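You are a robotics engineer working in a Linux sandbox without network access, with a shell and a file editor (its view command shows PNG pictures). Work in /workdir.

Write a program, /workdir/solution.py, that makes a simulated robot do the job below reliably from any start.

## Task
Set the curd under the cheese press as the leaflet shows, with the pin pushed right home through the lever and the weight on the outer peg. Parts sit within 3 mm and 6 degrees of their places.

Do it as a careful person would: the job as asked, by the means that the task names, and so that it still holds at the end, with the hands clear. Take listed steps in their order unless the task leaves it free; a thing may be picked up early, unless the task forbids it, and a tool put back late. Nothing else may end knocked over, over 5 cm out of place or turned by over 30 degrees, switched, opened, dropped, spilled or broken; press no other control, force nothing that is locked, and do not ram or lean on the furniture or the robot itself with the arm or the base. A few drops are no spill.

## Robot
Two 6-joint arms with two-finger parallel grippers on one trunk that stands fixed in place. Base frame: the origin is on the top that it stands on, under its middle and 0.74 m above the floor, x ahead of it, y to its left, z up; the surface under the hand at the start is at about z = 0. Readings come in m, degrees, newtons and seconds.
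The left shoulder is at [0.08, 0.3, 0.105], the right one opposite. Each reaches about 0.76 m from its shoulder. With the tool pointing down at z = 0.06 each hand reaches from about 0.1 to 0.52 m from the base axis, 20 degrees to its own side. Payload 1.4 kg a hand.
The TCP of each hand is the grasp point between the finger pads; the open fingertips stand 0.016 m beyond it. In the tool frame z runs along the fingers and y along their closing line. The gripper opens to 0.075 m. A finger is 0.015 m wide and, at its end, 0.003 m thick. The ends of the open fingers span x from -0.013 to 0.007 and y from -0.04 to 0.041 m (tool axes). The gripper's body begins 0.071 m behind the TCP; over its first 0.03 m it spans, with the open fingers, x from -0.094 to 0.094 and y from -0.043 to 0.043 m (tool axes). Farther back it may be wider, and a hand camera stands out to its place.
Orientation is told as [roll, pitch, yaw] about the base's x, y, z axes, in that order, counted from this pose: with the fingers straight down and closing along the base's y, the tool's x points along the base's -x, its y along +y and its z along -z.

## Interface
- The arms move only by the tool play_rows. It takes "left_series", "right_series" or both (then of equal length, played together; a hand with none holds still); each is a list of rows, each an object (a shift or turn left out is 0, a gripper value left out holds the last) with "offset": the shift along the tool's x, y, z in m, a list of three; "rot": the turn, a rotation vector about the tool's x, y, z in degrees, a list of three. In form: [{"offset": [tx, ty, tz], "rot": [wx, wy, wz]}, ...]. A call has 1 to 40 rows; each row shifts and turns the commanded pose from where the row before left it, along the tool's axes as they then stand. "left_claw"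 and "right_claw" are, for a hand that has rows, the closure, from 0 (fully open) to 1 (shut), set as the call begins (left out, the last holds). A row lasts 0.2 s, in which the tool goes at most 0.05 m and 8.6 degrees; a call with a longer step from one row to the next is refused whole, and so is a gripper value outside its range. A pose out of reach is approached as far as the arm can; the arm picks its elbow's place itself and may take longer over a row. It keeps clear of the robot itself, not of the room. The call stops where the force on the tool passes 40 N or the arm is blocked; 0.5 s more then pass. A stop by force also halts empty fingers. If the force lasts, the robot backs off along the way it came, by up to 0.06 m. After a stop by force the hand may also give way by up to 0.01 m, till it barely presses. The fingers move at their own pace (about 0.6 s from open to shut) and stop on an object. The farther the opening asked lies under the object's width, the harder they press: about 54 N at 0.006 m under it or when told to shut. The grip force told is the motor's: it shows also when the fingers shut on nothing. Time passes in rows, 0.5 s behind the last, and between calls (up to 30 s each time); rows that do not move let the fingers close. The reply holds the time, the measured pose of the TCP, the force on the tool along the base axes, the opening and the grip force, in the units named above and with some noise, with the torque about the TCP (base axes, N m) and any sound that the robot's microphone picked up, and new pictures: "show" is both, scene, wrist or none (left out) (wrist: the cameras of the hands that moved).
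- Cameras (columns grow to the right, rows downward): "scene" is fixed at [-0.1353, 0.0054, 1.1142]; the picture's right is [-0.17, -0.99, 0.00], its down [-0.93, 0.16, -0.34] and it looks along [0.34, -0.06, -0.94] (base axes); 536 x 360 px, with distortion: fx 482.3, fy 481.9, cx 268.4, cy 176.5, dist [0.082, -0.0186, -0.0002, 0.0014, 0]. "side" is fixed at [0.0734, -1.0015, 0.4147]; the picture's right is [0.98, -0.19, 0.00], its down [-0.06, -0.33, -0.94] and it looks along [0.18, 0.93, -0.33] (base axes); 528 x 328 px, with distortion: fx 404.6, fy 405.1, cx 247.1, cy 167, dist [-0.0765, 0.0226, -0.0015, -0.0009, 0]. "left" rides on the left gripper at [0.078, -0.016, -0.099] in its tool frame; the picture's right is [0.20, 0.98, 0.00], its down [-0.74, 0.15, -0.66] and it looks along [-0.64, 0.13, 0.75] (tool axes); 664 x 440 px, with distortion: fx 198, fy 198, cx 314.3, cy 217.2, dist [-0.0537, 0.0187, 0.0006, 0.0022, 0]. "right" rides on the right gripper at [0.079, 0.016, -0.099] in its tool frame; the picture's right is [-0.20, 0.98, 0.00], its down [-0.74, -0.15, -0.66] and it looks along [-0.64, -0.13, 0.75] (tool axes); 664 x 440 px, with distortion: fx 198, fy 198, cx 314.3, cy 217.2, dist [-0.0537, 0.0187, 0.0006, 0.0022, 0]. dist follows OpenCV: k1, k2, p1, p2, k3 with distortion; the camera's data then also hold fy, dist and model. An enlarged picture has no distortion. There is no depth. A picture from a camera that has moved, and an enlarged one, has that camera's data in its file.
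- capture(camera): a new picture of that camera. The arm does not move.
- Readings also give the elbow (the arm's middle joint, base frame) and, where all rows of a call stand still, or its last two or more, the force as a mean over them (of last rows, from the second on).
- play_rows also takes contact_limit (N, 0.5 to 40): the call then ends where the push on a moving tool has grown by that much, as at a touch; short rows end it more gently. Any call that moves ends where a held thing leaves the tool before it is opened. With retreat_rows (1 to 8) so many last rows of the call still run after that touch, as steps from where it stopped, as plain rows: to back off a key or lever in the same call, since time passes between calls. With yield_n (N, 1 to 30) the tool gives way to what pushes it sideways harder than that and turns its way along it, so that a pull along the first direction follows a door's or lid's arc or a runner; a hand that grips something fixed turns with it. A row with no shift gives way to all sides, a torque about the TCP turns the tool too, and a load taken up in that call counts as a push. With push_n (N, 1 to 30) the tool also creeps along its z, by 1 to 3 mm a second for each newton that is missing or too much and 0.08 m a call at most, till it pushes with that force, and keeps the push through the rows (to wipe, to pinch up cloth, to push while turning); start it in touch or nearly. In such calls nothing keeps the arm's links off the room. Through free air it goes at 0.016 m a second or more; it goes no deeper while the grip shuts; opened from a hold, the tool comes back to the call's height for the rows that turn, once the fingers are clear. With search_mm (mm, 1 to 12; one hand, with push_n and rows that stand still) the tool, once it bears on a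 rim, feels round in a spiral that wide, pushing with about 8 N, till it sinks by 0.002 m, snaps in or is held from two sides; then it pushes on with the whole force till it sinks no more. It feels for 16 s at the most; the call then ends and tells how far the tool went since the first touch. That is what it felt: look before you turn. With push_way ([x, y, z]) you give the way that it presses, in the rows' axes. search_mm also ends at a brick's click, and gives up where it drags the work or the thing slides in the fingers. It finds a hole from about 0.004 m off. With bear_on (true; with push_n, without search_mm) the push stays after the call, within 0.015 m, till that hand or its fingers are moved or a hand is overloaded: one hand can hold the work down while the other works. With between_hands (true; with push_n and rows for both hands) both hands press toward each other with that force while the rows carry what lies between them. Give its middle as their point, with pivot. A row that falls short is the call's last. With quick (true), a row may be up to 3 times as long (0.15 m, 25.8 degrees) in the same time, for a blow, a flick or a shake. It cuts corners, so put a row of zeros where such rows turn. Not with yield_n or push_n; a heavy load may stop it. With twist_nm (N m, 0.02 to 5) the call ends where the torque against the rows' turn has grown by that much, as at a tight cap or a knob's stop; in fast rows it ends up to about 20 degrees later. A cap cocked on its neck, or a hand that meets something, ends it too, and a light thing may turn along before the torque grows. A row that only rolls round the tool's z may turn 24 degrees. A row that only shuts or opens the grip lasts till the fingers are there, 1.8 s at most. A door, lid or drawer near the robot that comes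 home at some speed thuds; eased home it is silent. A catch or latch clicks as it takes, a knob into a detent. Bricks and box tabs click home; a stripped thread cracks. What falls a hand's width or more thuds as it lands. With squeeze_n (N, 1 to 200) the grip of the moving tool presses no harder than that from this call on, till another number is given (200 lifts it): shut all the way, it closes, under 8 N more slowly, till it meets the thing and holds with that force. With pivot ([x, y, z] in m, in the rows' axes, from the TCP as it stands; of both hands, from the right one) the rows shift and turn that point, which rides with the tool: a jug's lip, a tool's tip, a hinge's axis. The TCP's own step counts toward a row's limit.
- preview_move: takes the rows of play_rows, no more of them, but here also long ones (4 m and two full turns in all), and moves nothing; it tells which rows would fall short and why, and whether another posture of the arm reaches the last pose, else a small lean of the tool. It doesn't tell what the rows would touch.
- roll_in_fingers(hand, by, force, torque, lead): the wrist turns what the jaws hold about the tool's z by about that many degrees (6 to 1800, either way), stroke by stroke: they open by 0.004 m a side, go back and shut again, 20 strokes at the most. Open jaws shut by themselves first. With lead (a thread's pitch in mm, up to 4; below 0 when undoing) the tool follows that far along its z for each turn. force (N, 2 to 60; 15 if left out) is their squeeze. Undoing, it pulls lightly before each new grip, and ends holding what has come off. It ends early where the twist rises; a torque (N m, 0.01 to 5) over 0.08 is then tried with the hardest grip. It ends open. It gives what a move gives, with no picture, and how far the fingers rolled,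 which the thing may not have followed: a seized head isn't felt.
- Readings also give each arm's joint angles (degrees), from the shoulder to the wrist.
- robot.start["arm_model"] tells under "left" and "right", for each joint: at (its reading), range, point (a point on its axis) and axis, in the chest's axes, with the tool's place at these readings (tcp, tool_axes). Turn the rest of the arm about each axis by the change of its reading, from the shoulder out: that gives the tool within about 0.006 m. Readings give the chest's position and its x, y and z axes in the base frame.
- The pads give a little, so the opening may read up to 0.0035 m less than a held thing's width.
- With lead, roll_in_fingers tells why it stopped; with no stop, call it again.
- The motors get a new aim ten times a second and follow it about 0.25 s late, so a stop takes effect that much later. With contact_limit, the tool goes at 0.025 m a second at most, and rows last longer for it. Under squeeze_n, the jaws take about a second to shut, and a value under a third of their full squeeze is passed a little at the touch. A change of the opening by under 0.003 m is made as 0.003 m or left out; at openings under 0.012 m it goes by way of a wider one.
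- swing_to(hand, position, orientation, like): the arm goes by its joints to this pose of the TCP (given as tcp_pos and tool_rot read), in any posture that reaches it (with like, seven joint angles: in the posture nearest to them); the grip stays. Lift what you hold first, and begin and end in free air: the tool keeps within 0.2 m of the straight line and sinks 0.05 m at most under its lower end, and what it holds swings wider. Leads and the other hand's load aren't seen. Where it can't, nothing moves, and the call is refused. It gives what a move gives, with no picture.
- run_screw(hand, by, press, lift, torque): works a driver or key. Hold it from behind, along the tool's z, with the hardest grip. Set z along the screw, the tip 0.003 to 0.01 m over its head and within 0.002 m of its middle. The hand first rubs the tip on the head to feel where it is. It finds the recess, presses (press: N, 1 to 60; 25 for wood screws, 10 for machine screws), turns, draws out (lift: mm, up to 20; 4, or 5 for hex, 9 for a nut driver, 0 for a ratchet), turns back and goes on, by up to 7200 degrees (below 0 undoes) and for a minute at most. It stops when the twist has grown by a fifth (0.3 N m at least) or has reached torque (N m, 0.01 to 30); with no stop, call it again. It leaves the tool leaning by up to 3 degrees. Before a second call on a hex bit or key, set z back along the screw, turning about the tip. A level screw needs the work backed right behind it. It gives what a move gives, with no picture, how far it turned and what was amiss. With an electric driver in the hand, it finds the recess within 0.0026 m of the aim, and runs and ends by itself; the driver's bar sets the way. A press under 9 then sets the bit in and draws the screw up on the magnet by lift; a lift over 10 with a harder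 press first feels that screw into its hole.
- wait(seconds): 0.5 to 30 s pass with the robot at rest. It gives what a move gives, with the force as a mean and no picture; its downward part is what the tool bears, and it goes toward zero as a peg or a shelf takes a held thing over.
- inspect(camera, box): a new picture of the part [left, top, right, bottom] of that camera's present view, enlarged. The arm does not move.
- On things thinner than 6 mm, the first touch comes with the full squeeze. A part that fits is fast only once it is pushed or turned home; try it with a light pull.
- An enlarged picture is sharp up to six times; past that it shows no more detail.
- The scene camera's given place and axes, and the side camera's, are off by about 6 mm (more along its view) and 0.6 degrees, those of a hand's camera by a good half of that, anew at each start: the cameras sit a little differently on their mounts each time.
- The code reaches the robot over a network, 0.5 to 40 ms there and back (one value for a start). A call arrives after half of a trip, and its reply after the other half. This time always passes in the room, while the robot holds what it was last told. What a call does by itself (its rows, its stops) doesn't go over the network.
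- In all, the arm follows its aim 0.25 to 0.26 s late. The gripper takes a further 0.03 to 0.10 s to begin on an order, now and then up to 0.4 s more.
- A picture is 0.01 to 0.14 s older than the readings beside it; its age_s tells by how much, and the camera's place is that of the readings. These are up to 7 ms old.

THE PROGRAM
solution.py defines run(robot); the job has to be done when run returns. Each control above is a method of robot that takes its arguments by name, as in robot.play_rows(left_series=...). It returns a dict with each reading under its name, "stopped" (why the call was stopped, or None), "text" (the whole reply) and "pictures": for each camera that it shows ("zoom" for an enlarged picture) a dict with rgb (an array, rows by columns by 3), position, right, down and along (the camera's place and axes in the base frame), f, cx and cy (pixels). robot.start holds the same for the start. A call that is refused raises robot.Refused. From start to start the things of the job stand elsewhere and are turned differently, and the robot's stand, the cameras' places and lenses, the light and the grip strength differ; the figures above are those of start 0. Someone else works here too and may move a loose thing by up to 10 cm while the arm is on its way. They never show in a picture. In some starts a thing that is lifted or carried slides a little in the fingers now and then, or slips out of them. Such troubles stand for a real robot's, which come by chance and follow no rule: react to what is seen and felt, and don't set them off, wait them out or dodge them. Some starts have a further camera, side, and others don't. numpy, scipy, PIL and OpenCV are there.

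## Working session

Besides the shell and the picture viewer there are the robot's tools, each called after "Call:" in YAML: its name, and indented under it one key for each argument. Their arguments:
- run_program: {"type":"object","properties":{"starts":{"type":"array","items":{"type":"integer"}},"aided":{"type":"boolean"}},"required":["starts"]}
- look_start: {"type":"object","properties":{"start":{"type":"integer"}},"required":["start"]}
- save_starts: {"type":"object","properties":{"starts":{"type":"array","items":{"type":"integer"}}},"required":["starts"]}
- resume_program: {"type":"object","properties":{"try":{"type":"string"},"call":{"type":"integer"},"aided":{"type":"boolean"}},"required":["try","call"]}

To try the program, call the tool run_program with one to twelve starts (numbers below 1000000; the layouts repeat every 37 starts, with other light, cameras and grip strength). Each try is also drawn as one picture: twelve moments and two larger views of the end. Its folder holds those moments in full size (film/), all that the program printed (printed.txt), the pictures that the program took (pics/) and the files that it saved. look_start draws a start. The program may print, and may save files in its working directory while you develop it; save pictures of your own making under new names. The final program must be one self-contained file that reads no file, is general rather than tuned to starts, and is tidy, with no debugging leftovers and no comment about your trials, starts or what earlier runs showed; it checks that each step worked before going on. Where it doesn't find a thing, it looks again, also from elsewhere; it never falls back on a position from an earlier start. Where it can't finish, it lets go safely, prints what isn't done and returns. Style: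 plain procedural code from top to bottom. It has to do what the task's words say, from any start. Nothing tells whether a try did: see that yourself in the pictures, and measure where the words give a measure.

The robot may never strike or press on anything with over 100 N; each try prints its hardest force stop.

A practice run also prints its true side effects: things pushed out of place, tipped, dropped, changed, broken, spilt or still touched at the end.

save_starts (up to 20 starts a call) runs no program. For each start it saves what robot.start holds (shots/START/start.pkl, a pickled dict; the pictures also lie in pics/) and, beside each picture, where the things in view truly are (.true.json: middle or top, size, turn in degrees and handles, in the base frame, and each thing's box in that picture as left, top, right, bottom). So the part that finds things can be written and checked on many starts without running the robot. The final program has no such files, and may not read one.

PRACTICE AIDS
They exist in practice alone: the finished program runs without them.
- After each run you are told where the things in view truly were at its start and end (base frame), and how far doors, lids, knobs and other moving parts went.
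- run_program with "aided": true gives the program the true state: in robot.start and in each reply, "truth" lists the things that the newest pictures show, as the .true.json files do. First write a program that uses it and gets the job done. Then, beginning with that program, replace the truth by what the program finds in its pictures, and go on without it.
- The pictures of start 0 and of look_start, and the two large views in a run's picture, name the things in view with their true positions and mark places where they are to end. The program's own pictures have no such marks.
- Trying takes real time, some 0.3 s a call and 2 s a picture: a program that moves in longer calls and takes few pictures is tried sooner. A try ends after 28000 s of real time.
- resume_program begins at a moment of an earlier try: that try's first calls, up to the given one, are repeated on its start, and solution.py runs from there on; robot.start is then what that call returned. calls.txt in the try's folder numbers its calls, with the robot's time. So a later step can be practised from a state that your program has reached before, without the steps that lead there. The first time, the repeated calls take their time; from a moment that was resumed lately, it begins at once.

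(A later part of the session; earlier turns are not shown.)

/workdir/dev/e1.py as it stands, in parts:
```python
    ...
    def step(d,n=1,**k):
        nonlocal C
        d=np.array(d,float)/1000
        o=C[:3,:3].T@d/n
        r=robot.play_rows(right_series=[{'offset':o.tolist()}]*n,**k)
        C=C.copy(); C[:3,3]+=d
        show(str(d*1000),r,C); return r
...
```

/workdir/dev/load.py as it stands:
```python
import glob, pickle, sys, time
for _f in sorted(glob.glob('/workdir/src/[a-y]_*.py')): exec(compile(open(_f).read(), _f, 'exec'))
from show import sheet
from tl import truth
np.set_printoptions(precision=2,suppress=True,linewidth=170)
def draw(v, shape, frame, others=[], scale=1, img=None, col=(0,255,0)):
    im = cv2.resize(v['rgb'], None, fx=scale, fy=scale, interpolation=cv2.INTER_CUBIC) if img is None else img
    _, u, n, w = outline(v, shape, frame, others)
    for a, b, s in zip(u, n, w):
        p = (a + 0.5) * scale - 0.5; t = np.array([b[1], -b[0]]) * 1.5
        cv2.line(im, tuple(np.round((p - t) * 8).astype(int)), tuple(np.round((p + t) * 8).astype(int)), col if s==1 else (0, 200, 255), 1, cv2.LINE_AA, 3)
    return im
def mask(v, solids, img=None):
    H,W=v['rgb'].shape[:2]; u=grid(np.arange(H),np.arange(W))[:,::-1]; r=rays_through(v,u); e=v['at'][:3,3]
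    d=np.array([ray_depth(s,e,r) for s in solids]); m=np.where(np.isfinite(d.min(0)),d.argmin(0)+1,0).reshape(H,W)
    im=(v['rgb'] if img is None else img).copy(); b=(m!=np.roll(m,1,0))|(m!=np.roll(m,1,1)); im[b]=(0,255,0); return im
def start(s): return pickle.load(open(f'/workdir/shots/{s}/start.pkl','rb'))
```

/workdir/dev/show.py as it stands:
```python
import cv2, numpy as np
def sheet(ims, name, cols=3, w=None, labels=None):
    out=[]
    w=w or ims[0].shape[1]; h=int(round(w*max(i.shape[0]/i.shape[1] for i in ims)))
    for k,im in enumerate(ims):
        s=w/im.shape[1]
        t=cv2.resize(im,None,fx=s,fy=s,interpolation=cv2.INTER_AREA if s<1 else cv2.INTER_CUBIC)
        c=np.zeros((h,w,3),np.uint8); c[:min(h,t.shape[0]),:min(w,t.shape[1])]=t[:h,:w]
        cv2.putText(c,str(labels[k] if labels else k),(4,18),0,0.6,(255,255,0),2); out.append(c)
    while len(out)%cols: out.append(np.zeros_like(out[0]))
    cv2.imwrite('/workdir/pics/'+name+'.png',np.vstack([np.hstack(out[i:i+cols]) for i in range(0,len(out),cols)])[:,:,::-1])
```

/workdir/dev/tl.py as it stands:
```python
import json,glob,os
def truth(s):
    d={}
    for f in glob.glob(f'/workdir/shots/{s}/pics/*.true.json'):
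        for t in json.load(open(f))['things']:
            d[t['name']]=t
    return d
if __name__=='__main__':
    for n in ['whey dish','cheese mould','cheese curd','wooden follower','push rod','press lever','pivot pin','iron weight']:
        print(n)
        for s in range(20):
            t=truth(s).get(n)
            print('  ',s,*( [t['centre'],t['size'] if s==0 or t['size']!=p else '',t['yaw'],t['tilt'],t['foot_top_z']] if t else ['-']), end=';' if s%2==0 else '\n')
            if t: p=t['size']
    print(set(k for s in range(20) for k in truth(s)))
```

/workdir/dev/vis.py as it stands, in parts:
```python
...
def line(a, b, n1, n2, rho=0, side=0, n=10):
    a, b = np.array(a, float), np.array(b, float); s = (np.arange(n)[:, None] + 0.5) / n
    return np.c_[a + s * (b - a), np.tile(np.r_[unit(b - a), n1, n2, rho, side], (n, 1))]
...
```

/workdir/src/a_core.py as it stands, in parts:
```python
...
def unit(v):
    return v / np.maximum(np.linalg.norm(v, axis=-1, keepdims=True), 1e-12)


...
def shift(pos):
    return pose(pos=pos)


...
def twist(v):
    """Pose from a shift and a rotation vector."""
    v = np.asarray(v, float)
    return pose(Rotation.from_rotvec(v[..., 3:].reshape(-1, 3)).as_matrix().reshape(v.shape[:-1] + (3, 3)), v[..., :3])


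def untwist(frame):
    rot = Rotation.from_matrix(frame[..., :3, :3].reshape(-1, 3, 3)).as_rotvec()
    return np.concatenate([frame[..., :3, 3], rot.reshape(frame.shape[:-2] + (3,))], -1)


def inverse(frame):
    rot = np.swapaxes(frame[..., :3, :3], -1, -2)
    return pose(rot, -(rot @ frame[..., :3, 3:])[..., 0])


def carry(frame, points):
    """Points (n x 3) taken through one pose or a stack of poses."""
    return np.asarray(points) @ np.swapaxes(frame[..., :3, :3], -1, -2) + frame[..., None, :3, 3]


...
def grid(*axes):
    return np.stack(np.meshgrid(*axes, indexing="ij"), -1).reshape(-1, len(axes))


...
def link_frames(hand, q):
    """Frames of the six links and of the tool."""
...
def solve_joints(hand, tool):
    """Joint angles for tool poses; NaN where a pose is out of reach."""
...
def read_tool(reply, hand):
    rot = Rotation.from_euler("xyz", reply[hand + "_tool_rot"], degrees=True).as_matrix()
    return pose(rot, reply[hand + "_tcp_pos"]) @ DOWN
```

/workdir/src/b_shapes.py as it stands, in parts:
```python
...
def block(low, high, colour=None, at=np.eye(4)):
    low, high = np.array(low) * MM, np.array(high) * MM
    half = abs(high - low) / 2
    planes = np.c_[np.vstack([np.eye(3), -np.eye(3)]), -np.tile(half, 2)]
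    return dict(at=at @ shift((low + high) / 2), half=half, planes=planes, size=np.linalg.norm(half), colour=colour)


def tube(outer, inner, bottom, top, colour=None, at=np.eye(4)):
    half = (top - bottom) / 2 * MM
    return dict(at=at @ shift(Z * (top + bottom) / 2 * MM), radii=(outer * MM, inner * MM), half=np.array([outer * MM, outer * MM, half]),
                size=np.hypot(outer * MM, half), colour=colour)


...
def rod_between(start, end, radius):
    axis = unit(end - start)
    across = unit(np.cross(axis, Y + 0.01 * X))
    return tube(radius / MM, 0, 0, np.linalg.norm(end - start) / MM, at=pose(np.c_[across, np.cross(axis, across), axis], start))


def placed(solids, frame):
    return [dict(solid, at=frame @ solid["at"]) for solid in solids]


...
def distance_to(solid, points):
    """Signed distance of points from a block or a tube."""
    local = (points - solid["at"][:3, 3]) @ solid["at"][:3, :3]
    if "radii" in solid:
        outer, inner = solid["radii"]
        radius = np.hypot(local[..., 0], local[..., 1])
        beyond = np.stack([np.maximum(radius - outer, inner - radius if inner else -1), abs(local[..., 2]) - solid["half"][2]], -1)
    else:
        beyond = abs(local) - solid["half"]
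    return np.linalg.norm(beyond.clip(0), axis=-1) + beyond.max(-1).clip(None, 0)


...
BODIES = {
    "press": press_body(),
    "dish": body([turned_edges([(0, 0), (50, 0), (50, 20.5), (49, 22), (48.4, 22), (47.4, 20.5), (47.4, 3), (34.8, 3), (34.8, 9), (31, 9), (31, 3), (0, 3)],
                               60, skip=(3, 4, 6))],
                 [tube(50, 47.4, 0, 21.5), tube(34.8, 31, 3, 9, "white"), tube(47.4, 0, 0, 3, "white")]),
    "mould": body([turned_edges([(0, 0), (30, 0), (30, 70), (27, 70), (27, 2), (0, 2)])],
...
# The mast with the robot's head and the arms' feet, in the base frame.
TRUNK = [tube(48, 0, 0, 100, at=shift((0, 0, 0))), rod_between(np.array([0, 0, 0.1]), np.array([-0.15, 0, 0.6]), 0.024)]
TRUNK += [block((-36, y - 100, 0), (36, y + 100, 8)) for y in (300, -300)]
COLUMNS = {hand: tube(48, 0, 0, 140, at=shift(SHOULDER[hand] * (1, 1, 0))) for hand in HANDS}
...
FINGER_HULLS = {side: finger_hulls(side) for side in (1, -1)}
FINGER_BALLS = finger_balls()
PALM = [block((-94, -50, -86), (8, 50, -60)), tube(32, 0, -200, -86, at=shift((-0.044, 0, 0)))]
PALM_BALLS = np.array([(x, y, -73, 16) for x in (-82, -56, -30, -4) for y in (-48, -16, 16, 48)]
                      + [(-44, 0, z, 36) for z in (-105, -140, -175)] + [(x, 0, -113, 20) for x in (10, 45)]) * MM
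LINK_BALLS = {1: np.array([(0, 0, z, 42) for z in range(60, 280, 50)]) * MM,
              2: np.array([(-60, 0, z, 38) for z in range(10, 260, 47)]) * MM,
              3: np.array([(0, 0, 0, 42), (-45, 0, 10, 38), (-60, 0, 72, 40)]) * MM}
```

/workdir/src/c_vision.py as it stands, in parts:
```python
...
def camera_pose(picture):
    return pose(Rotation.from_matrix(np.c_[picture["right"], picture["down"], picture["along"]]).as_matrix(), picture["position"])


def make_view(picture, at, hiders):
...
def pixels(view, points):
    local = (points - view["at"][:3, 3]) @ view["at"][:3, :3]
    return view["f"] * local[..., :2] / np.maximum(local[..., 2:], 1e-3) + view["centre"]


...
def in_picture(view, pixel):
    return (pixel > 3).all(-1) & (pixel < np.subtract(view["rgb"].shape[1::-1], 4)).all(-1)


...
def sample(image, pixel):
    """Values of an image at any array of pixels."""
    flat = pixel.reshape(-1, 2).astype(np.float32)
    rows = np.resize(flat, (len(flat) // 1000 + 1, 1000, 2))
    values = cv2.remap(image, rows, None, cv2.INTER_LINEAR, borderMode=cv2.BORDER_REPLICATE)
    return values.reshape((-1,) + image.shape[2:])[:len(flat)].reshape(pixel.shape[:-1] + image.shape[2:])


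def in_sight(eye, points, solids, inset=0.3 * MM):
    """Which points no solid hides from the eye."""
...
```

View /workdir/start0/pics/000_scene.png

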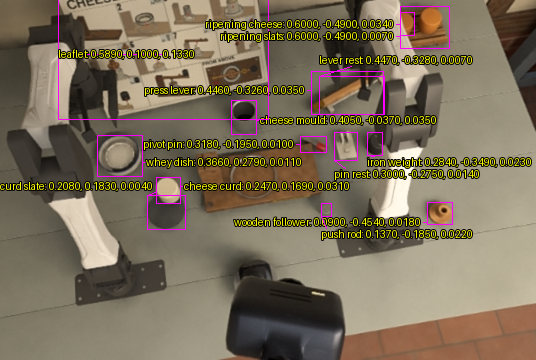

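```bash
cd /workdir; cat dev/mot.py dev/kin.py dev/e2.py; cat dev/err2.py; ls pics; cat shots/3/pics/000_scene.true.json | head -60
```

```text
from kin import *
LO = {'left': np.radians([-173, -88, 2, -88, -88, -118]), 'right': np.radians([-148, -88, 2, -88, -88, -118])}
HI = {'left': np.radians([148, 118, 175, 88, 88, 118]), 'right': np.radians([173, 118, 175, 88, 88, 118])}
def ok(h, q, m=3):
    return q is not None and (q > LO[h] + np.radians(m)).all() and (q < HI[h] - np.radians(m)).all()
def mount(h):
    s = 1 if h == 'left' else -1
    R = np.array([[0.2033 * s, -0.738, -0.6434], [0.9791, 0.1533 * s, 0.1336 * s], [0, -0.6572, 0.7537]])
    return pose(Rot.from_matrix(R).as_matrix(), (0.079, -0.0163 * s, -0.099))
def project(p, X, T=None):
    T = campose(p) if T is None else T
    c = (np.atleast_2d(X) - T[:3, 3]) @ T[:3, :3]
    x, y = c[:, 0] / c[:, 2], c[:, 1] / c[:, 2]
    if 'dist' in p:
        k1, k2, p1, p2, k3 = p['dist']; r2 = x * x + y * y; g = 1 + r2 * (k1 + r2 * (k2 + r2 * k3))
        x, y = x * g + 2 * p1 * x * y + p2 * (r2 + 2 * x * x), y * g + p1 * (r2 + 2 * y * y) + 2 * p2 * x * y
    return np.c_[p['f'] * x + p['cx'], p.get('fy', p['f']) * y + p['cy']]
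def aim(h, target, lean, side, roll, dist, up=25):
    d = np.array(target[:2]) - BASE[h][:2]; az = np.arctan2(d[1], d[0])
    R = rz(az + np.radians(roll)) @ rx(np.radians(side)) @ ry(-np.radians(lean)) @ R0
    Rc = R @ mount(h)[:3, :3]
    ray = Rc @ np.array([0, -np.sin(np.radians(up)), np.cos(np.radians(up))])
    return pose(Rc, np.array(target) - dist * ray) @ inv(mount(h))
def zoom(robot, cam, pic, X, rad, T=None):
    u = project(pic, X, T)[0]; T = campose(pic) if T is None else T
    z = (np.array(X) - T[:3, 3]) @ T[:3, 2]
    H, W = pic['rgb'].shape[:2]
    hh = min(max(rad * pic['f'] / z, H / 12), H / 2); hw = hh * W / H
    u = np.clip(u, [hw, hh], [W - hw, H - hh])
    return robot.inspect(camera=cam, box=[int(u[0] - hw), int(u[1] - hh), int(u[0] + hw), int(u[1] + hh)])
import numpy as np, pickle, time
import cv2
from scipy.spatial.transform import Rotation as Rot
R0 = np.diag([-1.0, 1.0, -1.0])
def pose(R=None, p=(0, 0, 0)):
    T = np.eye(4)
    if R is not None: T[:3, :3] = R
    T[:3, 3] = p
    return T
def inv(T):
    return pose(T[:3, :3].T, -T[:3, :3].T @ T[:3, 3])
def rx(a): c, s = np.cos(a), np.sin(a); return np.array([[1, 0, 0], [0, c, -s], [0, s, c]])
def ry(a): c, s = np.cos(a), np.sin(a); return np.array([[c, 0, s], [0, 1, 0], [-s, 0, c]])
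def rz(a): c, s = np.cos(a), np.sin(a); return np.array([[c, -s, 0], [s, c, 0], [0, 0, 1]])
def rvec(R): return Rot.from_matrix(R).as_rotvec()
def rmat(v): return Rot.from_rotvec(v).as_matrix()
def tool(r, h):
    return pose(Rot.from_euler('xyz', r[h + '_tool_rot'], degrees=True).as_matrix() @ R0, r[h + '_tcp_pos'])
def rpy(T): return Rot.from_matrix(T[:3, :3] @ R0).as_euler('xyz', degrees=True)
BASE = {'left': np.array([0.06, 0.3, 0.105]), 'right': np.array([0.06, -0.3, 0.105])}
L1, L2, A2, L3, L4, OFF = 0.264, np.hypot(0.245, 0.06), np.arctan2(0.06, 0.245), 0.074, 0.1664, 0.044
# q: yaw (ccw), shoulder, elbow, wrist pitch, wrist side (0 = in plane), roll
def joints(r, h):
    j = np.radians(r[h + '_joint angles']); s = -1 if h == 'left' else 1
    return np.array([s * j[0], j[1], j[3], j[4], s * (j[5] - np.pi / 2), s * j[6]])
def frames(h, q):
    F = [pose(rz(q[0]), BASE[h])]
    F.append(F[-1] @ pose(ry(q[1]), (0.02, 0, 0)))
    F.append(F[-1] @ pose(ry(q[2]), (0, 0, L1)))
    F.append(F[-1] @ pose(ry(q[3]), (-0.06, 0, 0.245)))
    F.append(F[-1] @ pose(rx(q[4]), (0, 0, L3)))
    F.append(F[-1] @ pose(rz(q[5])))
    F.append(F[-1] @ pose(None, (OFF, 0, L4)))
    return F
def fk(h, q): return frames(h, q)[-1]
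def ik(h, T):
    p = T[:3, 3] - OFF * T[:3, 0] - L4 * T[:3, 2] - BASE[h]
    q0 = np.arctan2(p[1], p[0]); R = rz(-q0) @ T[:3, :3]
    q4 = -np.arcsin(R[1, 2]); s = np.arctan2(R[0, 2], R[2, 2]) % (2 * np.pi)
    M = (ry(s) @ rx(q4)).T @ R; q5 = np.arctan2(M[1, 0], M[0, 0])
    a, b = np.hypot(p[0], p[1]) - 0.02 - L3 * np.sin(s), p[2] - L3 * np.cos(s)
    c = (a * a + b * b - L1 * L1 - L2 * L2) / (2 * L1 * L2)
    if abs(c) > 1: return None
    e = np.arccos(c); q1 = np.arctan2(a, b) - np.arctan2(L2 * np.sin(e), L1 + L2 * c)
    return np.array([q0, q1, e + A2, s - q1 - e - A2, q4, q5])
def campose(p): return pose(np.c_[p['right'], p['down'], p['along']], p['position'])
from mot import *
def plan():
    P=[]
    rng=np.random.default_rng(1)
    for h,name,X,rad,d in [('right','rod',(0.416,-0.127,0.022),0.04,0.2),('right','lever',(0.445,-0.297,0.035),0.1,0.2),('right','leverA',(0.445,-0.2,0.03),0.04,0.2),('right','leverB',(0.445,-0.38,0.03),0.05,0.2),
        ('right','pin',(0.289,-0.217,0.01),0.055,0.21),('right','weight',(0.328,-0.315,0.023),0.05,0.2),('right','follower',(0.314,-0.404,0.018),0.045,0.2),
        ('left','dish',(0.425,0.091,0.011),0.07,0.24),('left','mould',(0.361,0.232,0.035),0.06,0.22),('left','curd',(0.252,0.223,0.024),0.05,0.22)]:
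        for lean,up in ((0,25),(35,10)):
            for dd in np.arange(d,0.45,0.01):
                T=aim(h,X,lean,0,0,dd,up)
                if T[2,3]>0.1 and ok(h,ik(h,T)): P.append((h,name,X,rad,T)); break
    for h in ('right','left'):
        n=0
        while n<22:
            X=(0.29,0.04,0.06)
            T=aim(h,X,rng.uniform(0,50),rng.uniform(-25,25),rng.uniform(-60,60),rng.uniform(0.25,0.42),rng.uniform(12,28))
            q=ik(h,T); C=T@mount(h)
            s=1 if h=='left' else -1
            if ok(h,q) and T[2,3]>0.2 and C[2,3]>0.22 and T[0,3]>0.12 and C[0,3]>0.08 and T[0,3]<0.42 and q[1]>-0.8 and abs(q[0])<1.5: P.append((h,'press',X,0.14,T)); n+=1
    return P
def run(robot):
    log=[]
    def go(h,T): return robot.swing_to(hand=h,position=T[:3,3].tolist(),orientation=rpy(T).tolist())
    park={'left':pose(rz(0.9)@ry(-0.5)@R0,(0.22,0.52,0.26)),'right':pose(rz(-0.9)@ry(-0.5)@R0,(0.22,-0.52,0.26))}
    for h in park: go(h,park[h])
    sc=robot.capture(camera='scene'); log.append(('scene','scene',sc,None))
    for X,rad in (((0.3,0.02,0.03),0.16),((0.29,0.13,0.14),0.04),((0.33,-0.3,0.02),0.2),((0.33,0.25,0.02),0.2)):
        log.append(('scene','z',sc,zoom(robot,'scene',sc['pictures']['scene'],X,rad)))
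    sd=robot.capture(camera='side')
    for X,rad in (((0.3,0.06,0.08),0.12),((0.29,0.13,0.14),0.04),((0.35,-0.3,0.02),0.1),((0.22,-0.52,0.3),0.15)):
        log.append(('side','z',sd,zoom(robot,'side',sd['pictures']['side'],X,rad)))
    last=None
    for h,name,X,rad,T in sorted(plan(),key=lambda p:(p[0],p[1]=='press')):
        if last and last!=(h,name=='press'): go(last[0],park[last[0]])
        last=(h,name=='press')
        try: r=go(h,T)
        except robot.Refused as e: print(e); continue
        if r['stopped']: print(name,r['stopped'])
        c=robot.capture(camera=h)
        log.append((h,name,{**r,**c},zoom(robot,h,c['pictures'][h],X,rad)))
    print(list(c),list(log[-1][3]))
    pickle.dump((robot.start,log),open('log.pkl','wb'))
if __name__=='__main__':
    for h,name,X,rad,T in plan(): print(h,name,T[:3,3].round(3),np.degrees(ik(h,T)).round())
from vis import *
from mot import *
from scipy.optimize import least_squares
np.set_printoptions(precision=2,suppress=True,linewidth=170)
st,log=pickle.load(open('../runs/005_start8/log.pkl','rb'))
par,TP,V=pickle.load(open('ba1.pkl','rb'))
def grav(h,q):
    F=frames(h,q); ax=[2,1,1,1,0,2]
    ms=[(1,(0,0,0.132),1.47),(2,(-0.054,0,0.122),0.98),(3,(0,0,0.05),0.46),(4,(0,0,0),0.35),(5,(0,0,0.07),0.7)]
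    t=np.zeros(6)
    for j in range(6):
        for k,p,m in ms:
            if k>=j: t[j]+=np.cross(app(F[k],p)-F[j][:3,3],[0,0,-9.81*m])@F[j][:3,ax[j]]
    return t
D=[]
for k,T,Rd,q in V:
    h=log[k][0]
    if h=='scene': continue
    qq=ik(h,Rd@inv(mount(h))); qp=joints(log[k-1][2],h) if log[k-1][0]==h else qq
    D.append((h,qq,T,grav(h,qq),np.sign(qq-qp),joints(log[k][2],h)))
print('q from camera vs joints',np.degrees(np.std([d[1]-d[5] for d in D],0)))
for mode in ['off','off+mnt','off+mnt+sag','off+mnt+sag+lash','off+mnt+sag+lash+gain','off+mnt+sag+base']:
    def res(x,full=False):
        R=[]
        for h,q,T,g,s,_ in D:
            y=x[3+(h=='right')*36:]
            qq=q+y[:6]+('sag' in mode)*y[12:18]*g+('lash' in mode)*y[18:24]*s+('gain' in mode)*y[24:30]*(q-[0,0,1.5,1.3,0,0])
            A=fk(h,qq); M=mount(h)@twist(y[6:12]*('mnt' in mode))
            if 'base' in mode: A=pose(None,BASE[h])@twist(y[30:36])@pose(None,-BASE[h])@A
            B=pose(None,(0.3,0,0))@pose(rz(x[2]),(x[0],x[1],0))@pose(None,(-0.3,0,0))@T@inv(M)
            E=inv(A)@B; R.append(np.r_[E[:3,3]*1000,np.degrees(rvec(E[:3,:3]))*3])
        R=np.array(R)
        if full: return R/[1,1,1,3,3,3]
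        pr=np.r_[[0.02]*3,np.tile(np.r_[[0.06]*6,[0.003]*3,[0.006]*3,[0.01]*6,[0.005]*6,[0.02]*6,[0.003]*3,[0.01]*3],2)]
        return np.r_[R.ravel()/0.4,x/pr]
    x=least_squares(res,np.zeros(75),loss='soft_l1').x
    print(mode,'rms',res(x,True).std(0),'max',abs(res(x,True)).max(0),'world',x[:2]*1000,np.degrees(x[2]).round(2))
    if mode in('off+mnt','off+mnt+sag+lash'):
      for y in (x[3:39],x[39:]): print('   off',np.degrees(y[:6]),'mnt',y[6:9]*1000,np.degrees(y[9:12]),'sag',np.degrees(y[12:18]),'lash',np.degrees(y[18:24]))
print(np.mean([d[3] for d in D],0),np.std([d[3] for d in D],0))
a.png
b.png
big_001_zoom.png
big_002_zoom.png
big_003_zoom.png
big_004_zoom.png
big_005_zoom.png
m0.png
m1.png
{"time_s": 0.0, "things": [{"name": "whey dish", "centre": [0.412, 0.277, 0.011], "size": [0.1, 0.1, 0.022], "yaw": -5.0, "tilt": 0, "foot_top_z": [0.0, 0.022], "box": [179, 109, 213, 142]}, {"name": "cheese mould", "centre": [0.465, 0.023, 0.035], "size": [0.06, 0.06, 0.07], "yaw": -73.0, "tilt": 0, "foot_top_z": [0.0, 0.07], "box": [270, 87, 291, 115]}, {"name": "cheese curd", "centre": [0.132, 0.15, 0.024], "size": [0.051, 0.051, 0.048], "yaw": -3.0, "tilt": 0, "foot_top_z": [0.0, 0.048], "box": [231, 205, 250, 225]}, {"name": "wooden follower", "centre": [0.168, 0.011, 0.018], "size": [0.052, 0.052, 0.036], "yaw": 17.0, "tilt": 0, "foot_top_z": [0.0, 0.036], "box": [281, 192, 299, 211]}, {"name": "push rod", "centre": [0.133, -0.08, 0.022], "size": [0.024, 0.024, 0.044], "yaw": 125.0, "tilt": 0, "foot_top_z": [0.0, 0.044], "box": [321, 205, 330, 215]}, {"name": "press lever", "centre": [0.473, -0.23, 0.033], "size": [0.245, 0.03, 0.041], "yaw": 96.0, "tilt": 6, "foot_top_z": [0.0, 0.065], "box": [323, 88, 406, 104]}, {"name": "pivot pin", "centre": [0.427, -0.357, 0.015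], "size": [0.02, 0.067, 0.02], "yaw": -121.0, "tilt": 45, "foot_top_z": [-0.004, 0.035], "box": [403, 98, 414, 121]}, {"name": "iron weight", "centre": [0.17, -0.244, 0.023], "size": [0.045, 0.045, 0.045], "yaw": -17.0, "tilt": 0, "foot_top_z": [0.0, 0.045], "box": [372, 186, 393, 205]}, {"name": "lever rest", "centre": [0.454, -0.287, 0.007], "size": [0.172, 0.05, 0.014], "yaw": -84.0, "tilt": 0, "foot_top_z": [0.0, 0.014], "box": [353, 90, 414, 116]}, {"name": "pin rest", "centre": [0.35, -0.175, 0.014], "size": [0.044, 0.07, 0.027], "yaw": -90.0, "tilt": 0, "foot_top_z": [0.0, 0.027], "box": [340, 127, 358, 150]}, {"name": "rod rest", "centre": [0.255, -0.265, 0.01], "size": [0.05, 0.05, 0.02], "yaw": -90.0, "tilt": 0, "foot_top_z": [0.0, 0.02], "box": [374, 159, 394, 176]}, {"name": "curd slate", "centre": [0.275, 0.395, 0.004], "size": [0.088, 0.088, 0.007], "yaw": -90.0, "tilt": 0, "foot_top_z": [0.0, 0.007]}, {"name": "ripening cheese", "centre": [0.65, -0.315, 0.034], "size": [0.056, 0.056, 0.04], "yaw": -90.0, "tilt": 0, "foot_top_z": [0.014, 0.054], "box": [377, 28, 399, 52]}, {"name": "ripening cheese", "centre": [0.65, -0.39, 0.034], "size": [0.056, 0.056, 0.04], "yaw": -90.0, "tilt": 0, "foot_top_z": [0.014, 0.054], "box": [402, 30, 413, 48]}, {"name": "leaflet", "centre": [0.64, 0.135, 0.133], "size": [0.42, 0.193, 0.265], "yaw": -86.0, "tilt": 0, "foot_top_z": [0.0, 0.265], "box": [148, -10, 314, 91]}, {"name": "ripening slats", "centre": [0.65, -0.39, 0.007], "size": [0.24, 0.114, 0.014], "yaw": -90.0, "tilt": 0, "foot_top_z": [0.0, 0.014], "box": [368, 27, 408, 64]}]}
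```

```bash
cd /workdir; python - <<'E'
import re
s=open('src/b_shapes.py').read()
s=s.replace('''    """Signed distance of points from a block or a tube."""
    local = (points - solid["at"][:3, 3]) @ solid["at"][:3, :3]
    if "radii" in solid:''','''    """Signed distance of points from a solid; for a hull, a lower bound of it."""
    local = (points - solid["at"][:3, 3]) @ solid["at"][:3, :3]
    if "half" not in solid:
        return (local @ solid["planes"][:, :3].T + solid["planes"][:, 3]).max(-1)
    if "radii" in solid:''')
s=s.replace('''TRUNK = [tube(48, 0, 0, 100, at=shift((0, 0, 0))), rod_between(np.array([0, 0, 0.1]), np.array([-0.15, 0, 0.6]), 0.024)]
TRUNK += [block((-36, y - 100, 0), (36, y + 100, 8)) for y in (300, -300)]''','''TRUNK = [tube(48, 0, 0, 100), rod_between(0.05 * Z, np.array([-0.165, 0, 0.6]), 0.024), block((-185, -80, 590), (-55, 90, 700))]
TRUNK += [block((0, y - 100, 0), (76, y + 100, 8)) for y in (300, -300)]''')
s=s.replace('''[(x, 0, -113, 20) for x in (10, 45)]) * MM''','''[(x, 0, -113, 20) for x in (10, 45)]
                      + [(83, y, -104, 22) for y in (-16, 16)]) * MM''')
s=s.replace('''LINK_BALLS = {1: np.array([(0, 0, z, 42) for z in range(60, 280, 50)]) * MM,''','''LINK_BALLS = {1: np.array([(0, 0, z, 44) for z in range(64, 280, 50)]) * MM,''')
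open('src/b_shapes.py','w').write(s)
E
cat > src/d_arms.py <<'E'
# ---------------------------------------------------------------- the arms as they really stand
# An arm's errors are its joint offsets, its joints' give under gravity, its camera's mount and its foot.

MASSES = [(1, (0, 0, 0.132), 1.47), (2, (-0.054, 0, 0.122), 0.98), (3, (0, 0, 0.05), 0.46), (4, (0, 0, 0), 0.35), (5, (0, 0, 0.07), 0.7)]
USUAL_ERRORS = np.r_[np.zeros(6), np.array([0, 0.03, 0.03, 0.45, 0.45, 0.45]) * DEG, np.zeros(12)]
ERROR_SPREAD = np.r_[np.array([1.5, 1.5, 2, 3, 3, 3]) * DEG, np.array([0.01, 0.05, 0.05, 0.25, 0.25, 0.25]) * DEG,
                     [3 * MM] * 3, [0.3 * DEG] * 3, 10 * MM, 10 * MM, 2 * MM, 0.2 * DEG, 0.2 * DEG, DEG]
OPEN = 75 * MM


def gravity_torques(hand, q, load):
    frames, torques = link_frames(hand, q), np.zeros(np.shape(q))
    for link, point, mass in MASSES + [(6, (0, 0, 0), load)]:
        where = frames[link][..., :3, :3] @ point + frames[link][..., :3, 3]
        for j, (_, axis) in enumerate(LINKS[:link + 1]):
            lever, way = where - frames[j][..., :3, 3], frames[j][..., :3, axis]
            torques[..., j] += 9.81 * mass * (lever[..., 0] * way[..., 1] - lever[..., 1] * way[..., 0])
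    return torques


def joint_errors(arm, q):
    return arm["errors"][:6] + arm["errors"][6:12] * gravity_torques(arm["hand"], q, arm["load"])


def foot_pose(arm):
    return shift(SHOULDER[arm["hand"]]) @ twist(arm["errors"][18:]) @ shift(-SHOULDER[arm["hand"]])


def true_frames(arm, q):
    """Where the links and the tool are when the joints read q."""
    foot = foot_pose(arm)
    return [foot @ frame for frame in link_frames(arm["hand"], q + joint_errors(arm, q))]


def camera_mount(arm):
    return MOUNT[arm["hand"]] @ twist(arm["errors"][12:18])


def tool_pose(arm):
    return true_frames(arm, arm["q"])[-1]


def joints_for(arm, tool):
    """The joint readings at which the tool really has these poses."""
    true = solve_joints(arm["hand"], inverse(foot_pose(arm)) @ tool)
    return true - joint_errors(arm, true - joint_errors(arm, true))


def joint_room(arm, q):
    """How far the tightest joint is from its limit; negative out of reach."""
    low, high = LIMITS[arm["hand"]]
    return np.nan_to_num(np.minimum(q - low, high - q).min(-1), nan=-1)


def gripper_solids(gap):
    return PALM + [solid for side in (1, -1) for solid in placed(FINGER_HULLS[side], shift(side * gap / 2 * Y))]


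def gripper_balls(gap):
    return np.vstack([PALM_BALLS] + [(FINGER_BALLS + (0, gap / 2, 0, 0)) * (1, side, 1, 1) for side in (1, -1)])


def arm_solids(arm):
    frames = true_frames(arm, arm["q"])
    solids = [COLUMNS[arm["hand"]]] + placed(gripper_solids(arm["gap"]), frames[-1])
    for link, balls in LINK_BALLS.items():
        ends = carry(frames[link], balls[[0, -1], :3])
        way = unit(ends[1] - ends[0]) * 0.03
        solids.append(rod_between(ends[0] - way, ends[1] + way, balls[:, 3].max()))
    return solids


def thing_solids(cell, but=()):
    return [solid for name, frame in cell["things"].items() if name not in but for solid in placed(BODIES[name]["solids"], frame)]


def obstacles(cell, arm, but=()):
    """All that the arm must keep clear of."""
    others = [solid for other in cell["arms"].values() if other is not arm for solid in arm_solids(other)]
    return TRUNK + others + thing_solids(cell, but)


def ball_clearance(centres, radii, solids, horizon=0.06):
    """Least distance of each set of balls from the table and the solids, up to the horizon."""
    least = np.minimum(centres[..., 2] - radii, horizon).min(-1)
    middle = centres.mean(-2)
    reach = (np.linalg.norm(centres - middle[..., None, :], axis=-1) + radii).max(-1)
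    for solid in solids:
        near = distance_to(solid, middle) - reach < least
        if near.any():
            least[near] = np.minimum(least[near], (distance_to(solid, centres[near]) - radii).min(-1))
    return least


def link_clearance(arm, frames, solids):
    gaps = [ball_clearance(carry(frames[link], balls[:, :3]), balls[:, 3], solids) for link, balls in LINK_BALLS.items()]
    return np.min(gaps, axis=0)


def hand_clearance(arm, frames, balls, solids):
    """Clearance of balls that ride with the tool, also from the arm's own column and upper arm."""
    centres = carry(frames[-1], balls[:, :3])
    own = distance_to(tube(44, 0, -40, 300), carry(inverse(frames[1]) @ frames[-1], balls[:, :3])) - balls[:, 3]
    return np.minimum(ball_clearance(centres, balls[:, 3], solids + [COLUMNS[arm["hand"]]]), own.min(-1))


def load_balls(name, grip):
    """The skin of a part in the tool's frame, as balls without size."""
    return np.pad(carry(grip, BODIES[name]["skin"]), ((0, 0), (0, 1)))


def clearance(arm, q, solids):
    """Clearance of the arm, with what it holds, in each of the postures."""
    frames = true_frames(arm, q)
    balls = gripper_balls(arm["gap"])
    if arm["held"]:
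        balls = np.vstack([balls, load_balls(arm["held"], arm["grip"])])
    return np.minimum(link_clearance(arm, frames, solids), hand_clearance(arm, frames, balls, solids))


E
cat > src/e_motion.py <<'E'
# ---------------------------------------------------------------- moving

JOINT_REACH = np.array([0.35, 0.45, 0.4, 0.27, 0.2, 0.15])
PARKED = {hand: np.radians([140 * side, 30, 65, 70, 0, 0]) for hand, side in zip(HANDS, (1, -1))}


def note_readings(cell, reply):
    for hand, arm in cell["arms"].items():
        if hand + "_tcp_pos" in reply:
            arm.update(read=read_tool(reply, hand), gap=reply[hand + "_finger_gap"], force=np.array(reply[hand + "_contact_force"]))
            arm["q"] = solve_joints(hand, arm["read"])


def play(cell, arm, tools, **options):
    """Take the tool through poses, given as the arm reads them. Tells why it stopped, if it did."""
    tools = np.concatenate([[arm["read"]], tools])
    rows = [dict(offset=step[:3].tolist(), rot=np.degrees(step[3:]).tolist()) for step in untwist(inverse(tools[:-1]) @ tools[1:])]
    for first in range(0, len(rows), 40):
        reply = cell["robot"].play_rows(**{arm["hand"] + "_series": rows[first:first + 40]}, **options)
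        note_readings(cell, reply)
        if reply["stopped"]:
            return reply["stopped"]
    return None


def play_joints(cell, arm, corners, pace=0.04, **options):
    """Go along straight lines in joint space, at most the pace in a row, easing in and out."""
    corners = np.vstack([arm["q"], corners])
    fine = np.vstack([np.linspace(a, b, 40)[1:] for a, b in zip(corners, corners[1:])])
    fine = np.vstack([arm["q"], fine])
    tools = link_frames(arm["hand"], fine)[-1]
    steps = untwist(inverse(tools[:-1]) @ tools[1:])
    effort = np.maximum(np.linalg.norm(steps[:, :3], axis=1) / pace, np.linalg.norm(steps[:, 3:], axis=1) / min(7.5 * DEG, 4 * pace))
    effort = np.r_[0, np.cumsum(effort + 1e-9)]
    beats = np.arange(int(effort[-1]) + 3)
    speeds = np.minimum(np.minimum(beats + 1, beats[::-1] + 1) / 3, 1)
    marks = np.cumsum(speeds) / speeds.sum() * effort[-1]
    rows = np.stack([np.interp(marks, effort, joint) for joint in fine.T], -1)
    return play(cell, arm, link_frames(arm["hand"], rows)[-1], **options)


def park(cell, arm):
    pass


E
cat > dev/t_park.py <<'E'
from load import *
P=np.c_[grid(np.arange(0.04,0.6,0.015),np.arange(-0.58,0.58,0.015)),np.full(38*78,0.02)[:len(grid(np.arange(0.04,0.6,0.015),np.arange(-0.58,0.58,0.015)))]]
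eyes=[np.array(start(s)['pictures']['scene']['position']) for s in range(20)]
print(np.array(eyes).round(2).tolist())
for q in ([140,30,65,70],[140,45,55,60],[125,0,95,75],[140,0,95,75],[140,15,80,70],[120,30,65,70],[145,20,70,80],[100,30,65,70]):
    sol=[]
    for h,sd in zip(HANDS,(1,-1)):
        arm=dict(hand=h,errors=USUAL_ERRORS,load=0,gap=OPEN,q=np.radians([q[0]*sd]+q[1:]+[0,0]))
        sol+=arm_solids(arm)
    print(q,tool_pose(arm)[:3,3],np.array([100*(1-in_sight(e,P,sol).mean()) for e in eyes]).round().astype(int))
print(np.array([100*(1-in_sight(e,P,TRUNK+list(COLUMNS.values())).mean()) for e in eyes]).round().astype(int))
for s in range(20):
    r=start(s); print(s,[np.degrees(solve_joints(h,read_tool(r,h))).round().astype(int).tolist() for h in HANDS],end='; ')
E
cd dev; python t_park.py
```

```text
[[-0.14, 0.01, 1.11], [-0.01, 0.14, 1.14], [0.27, -0.34, 1.53], [-0.05, 0.07, 1.09], [0.28, 0.05, 1.17], [-0.15, -0.14, 1.12], [0.35, -0.17, 1.13], [-0.2, -0.38, 1.51], [0.09, 0.01, 1.08], [-0.16, -0.07, 1.02], [-0.32, -0.09, 1.36], [0.45, -0.07, 1.17], [-0.07, -0.42, 1.46], [-0.07, 0.05, 1.48], [-0.04, 0.05, 1.21], [0.01, -0.16, 1.18], [0.05, -0.02, 1.13], [-0.09, -0.2, 1.05], [-0.12, -0.41, 1.54], [0.02, -0.05, 1.16]]
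[140, 30, 65, 70] [-0.26 -0.57  0.13] [5 4 3 4 2 6 2 5 3 7 7 2 4 4 4 3 3 5 4 3]
[140, 45, 55, 60] [-0.32 -0.62  0.06] [4 3 3 4 2 5 2 4 3 5 5 2 4 3 4 3 3 4 4 3]
[125, 0, 95, 75] [-0.09 -0.52  0.16] [12  8  3 11  3 12  2  9  6 13 14  2  7  8  9  7  7 11  8  8]
[140, 0, 95, 75] [-0.14 -0.47  0.16] [13  8  3 10  3 12  2  8  5 13 14  2  6  7  8  7  6 10  7  7]
[140, 15, 80, 70] [-0.21 -0.53  0.15] [ 8  5  3  6  2  8  2  6  3 10 11  2  5  5  5  4  4  7  5  4]
[120, 30, 65, 70] [-0.15 -0.66  0.13] [ 8  5  3  6  3  8  2  7  4  9 10  2  5  5  6  5  4  7  6  5]
[145, 20, 70, 80] [-0.23 -0.5   0.17] [7 4 3 5 2 7 2 5 3 8 9 2 4 4 4 4 3 6 4 4]
[100, 30, 65, 70] [-0.01 -0.71  0.13] [10  8  4  9  3 10  3 10  6 10 11  2  8  8  8  8  7 10  9  7]
[ 6  3  3  3  3  6  2  5  3 12 13  2  3  3  3  3  3  4  3  3]
0 [[0, 25, 76, 79, 0, 0], [0, 25, 73, 82, 0, 0]]; 1 [[0, 25, 74, 81, 0, 0], [0, 25, 73, 82, 0, 0]]; 2 [[0, 25, 72, 82, 0, 0], [0, 25, 73, 82, 0, 0]]; 3 [[0, 25, 77, 78, 0, 0], [0, 25, 73, 82, 0, 0]]; 4 [[0, 25, 72, 83, 0, -1], [0, 25, 73, 82, 0, 1]]; 5 [[0, 25, 75, 80, 0, 0], [0, 25, 73, 82, 0, 0]]; 6 [[0, 25, 73, 82, 0, -1], [0, 25, 73, 82, 0, 0]]; 7 [[0, 25, 74, 81, 0, 0], [0, 25, 73, 82, 0, 1]]; 8 [[0, 25, 71, 83, 0, -1], [0, 25, 73, 82, 0, 0]]; 9 [[0, 25, 72, 83, 0, -1], [0, 25, 73, 82, 0, 0]]; 10 [[0, 25, 72, 83, 0, 0], [0, 25, 73, 82, 0, 1]]; 11 [[0, 25, 72, 83, 0, 0], [0, 25, 73, 82, 0, 0]]; 12 [[0, 25, 73, 83, 0, 0], [0, 25, 73, 83, 0, 1]]; 13 [[0, 25, 76, 79, 0, -1], [0, 25, 73, 82, 0, 1]]; 14 [[0, 24, 76, 79, 0, -1], [0, 25, 73, 83, 0, 1]]; 15 [[0, 25, 73, 82, 0, 0], [0, 25, 73, 82, 0, 1]]; 16 [[0, 25, 72, 83, 0, 0], [0, 25, 73, 82, 0, 0]]; 17 [[0, 25, 72, 83, 0, -1], [0, 25, 73, 82, 0, 0]]; 18 [[0, 25, 72, 82, 0, 0], [-59, 1, 102, 77, 0, -59]]; 19 [[0, 25, 75, 80, 0, 0], [0,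 25, 73, 82, 0, 1]]; 
```

```bash
cd /workdir/dev; python - <<'E'
from load import *
ims=[];lab=[]
for s in range(20):
    r=start(s)
    if 'side' in r['pictures']: ims.append(r['pictures']['side']['rgb']); lab.append(s)
print(lab)
sheet(ims[:12],'a',cols=4,w=400,labels=lab)
E
```

```text
[0, 1, 2, 3, 4, 5, 6, 7, 8, 9, 10, 11, 12, 13, 14, 15, 16, 17, 18, 19]
```

View /workdir/pics/a.png

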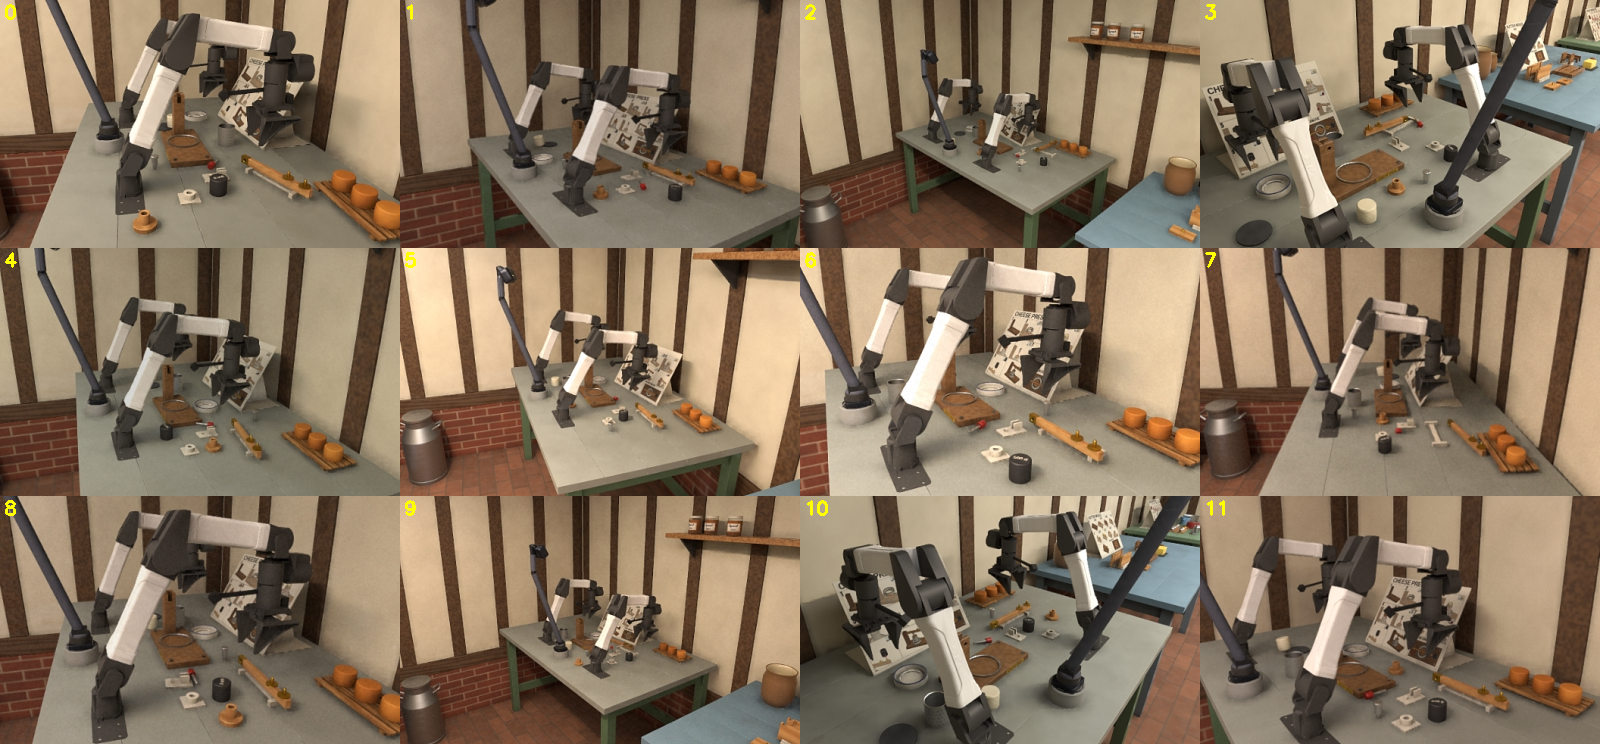

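```bash
cd /workdir/dev; python - <<'E'
from load import *
ims=[];lab=[]
for s in (18,2,7,12,13,10):
    r=start(s); p=r['pictures']['scene']; v=make_view(p,camera_pose(p),[])
    g=grid(np.arange(1.0,-0.6,-0.004),np.arange(1.3,-1.1,-0.004)); u=pixels(v,np.c_[g,0*g[:,0]])
    im=(sample(v['rgb'],u)*in_picture(v,u)[:,None]).reshape(400,-1,3).astype(np.uint8)
    for y in (0.6,0.8,1.0): cv2.line(im,(int((1.3-y)/0.004),0),(int((1.3-y)/0.004),400),(255,0,0),1)
    ims.append(im); lab.append(s)
sheet(ims,'a',cols=3,w=540,labels=lab)
ims=[start(s)['pictures']['side']['rgb'] for s in (18,17,15)]
sheet(ims,'b',cols=3,w=528)
E
```

```text
(no output)
```

View /workdir/pics/a.png

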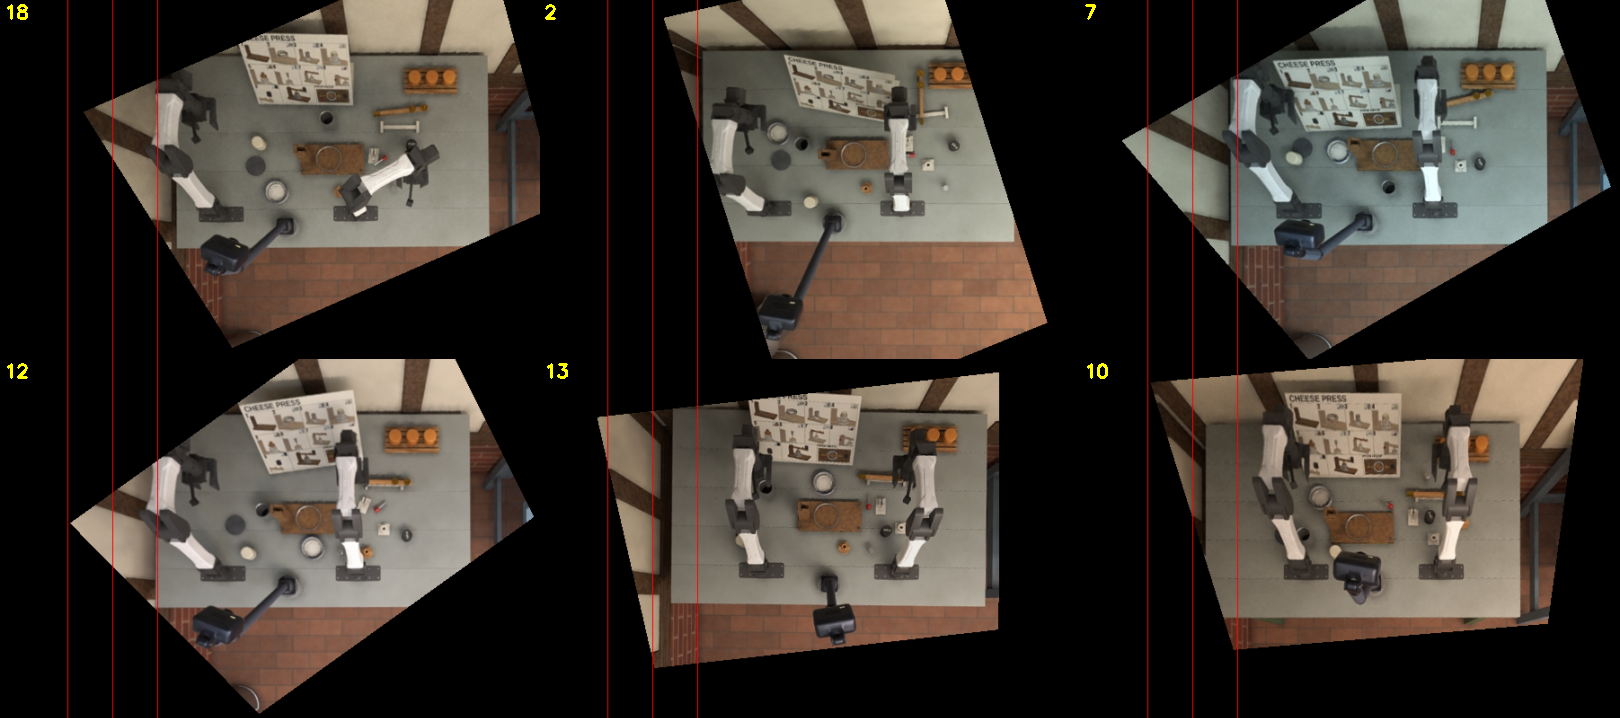

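View /workdir/pics/b.png

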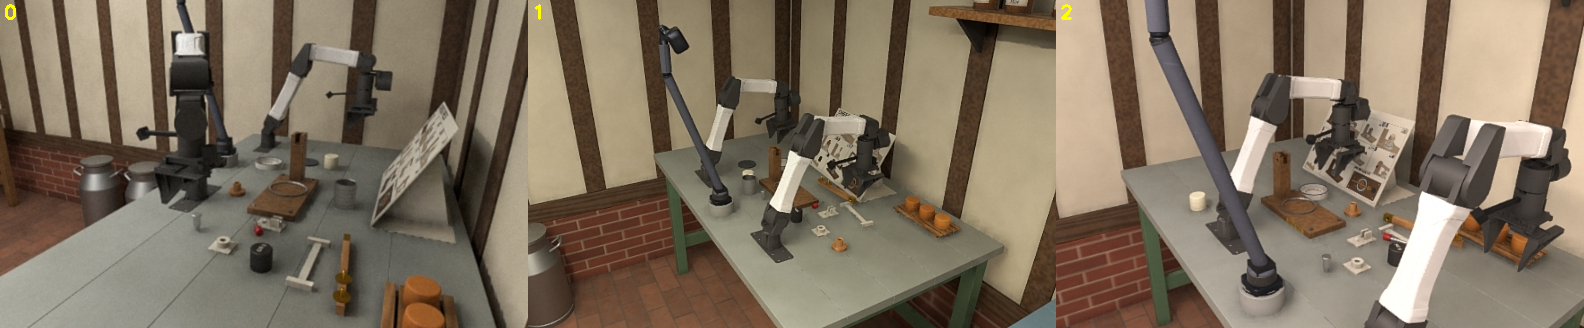

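```bash
cd /workdir/dev; python - <<'E'
from load import *
st,log=pickle.load(open('../runs/005_start8/log.pkl','rb'))
print(log[0][2]['pictures']['scene']['rgb'].shape, log[0][2]['pictures']['scene']['f'])
for l in log[1:5]+log[8:12]:
    p=l[3]['pictures']['zoom']; print(l[0],p['rgb'].shape,p['f'],p['cx'],p['cy'],list(p))
print({k:v for k,v in log[8][2].items() if k not in('pictures','text')})
print([ (start(s)['pictures']['scene']['rgb'].shape[:2],round(start(s)['pictures']['scene']['f'])) for s in range(20)])
E
```

```text
(360, 536, 3) 445.1
scene (357, 536, 3) 1197.3 278.5 205.3 ['position', 'right', 'down', 'along', 'f', 'cx', 'cy', 'age_s', 'rgb']
scene (357, 536, 3) 2651.6 599.9 264.9 ['position', 'right', 'down', 'along', 'f', 'cx', 'cy', 'age_s', 'rgb']
scene (357, 536, 3) 971.9 -5.0 227.3 ['position', 'right', 'down', 'along', 'f', 'cx', 'cy', 'age_s', 'rgb']
scene (357, 536, 3) 972.4 481.1 223.0 ['position', 'right', 'down', 'along', 'f', 'cx', 'cy', 'age_s', 'rgb']
side (328, 528, 3) 445.8 222.5 188.7 ['position', 'right', 'down', 'along', 'f', 'cx', 'cy', 'age_s', 'rgb']
left (441, 664, 3) 877.6 536.6 485.8 ['position', 'right', 'down', 'along', 'f', 'cx', 'cy', 'age_s', 'rgb']
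left (441, 664, 3) 883.9 339.1 387.5 ['position', 'right', 'down', 'along', 'f', 'cx', 'cy', 'age_s', 'rgb']
left (441, 664, 3) 843.6 339.4 616.4 ['position', 'right', 'down', 'along', 'f', 'cx', 'cy', 'age_s', 'rgb']
{'stopped': None, 'taken': ''}
[((360, 536), 482), ((360, 536), 350), ((360, 536), 452), ((360, 536), 389), ((360, 536), 322), ((360, 536), 476), ((360, 536), 306), ((360, 536), 482), ((360, 536), 445), ((360, 536), 414), ((360, 536), 482), ((360, 536), 432), ((360, 536), 482), ((360, 536), 482), ((360, 536), 476), ((360, 536), 374), ((360, 536), 307), ((360, 536), 478), ((360, 536), 482), ((360, 536), 445)]
```

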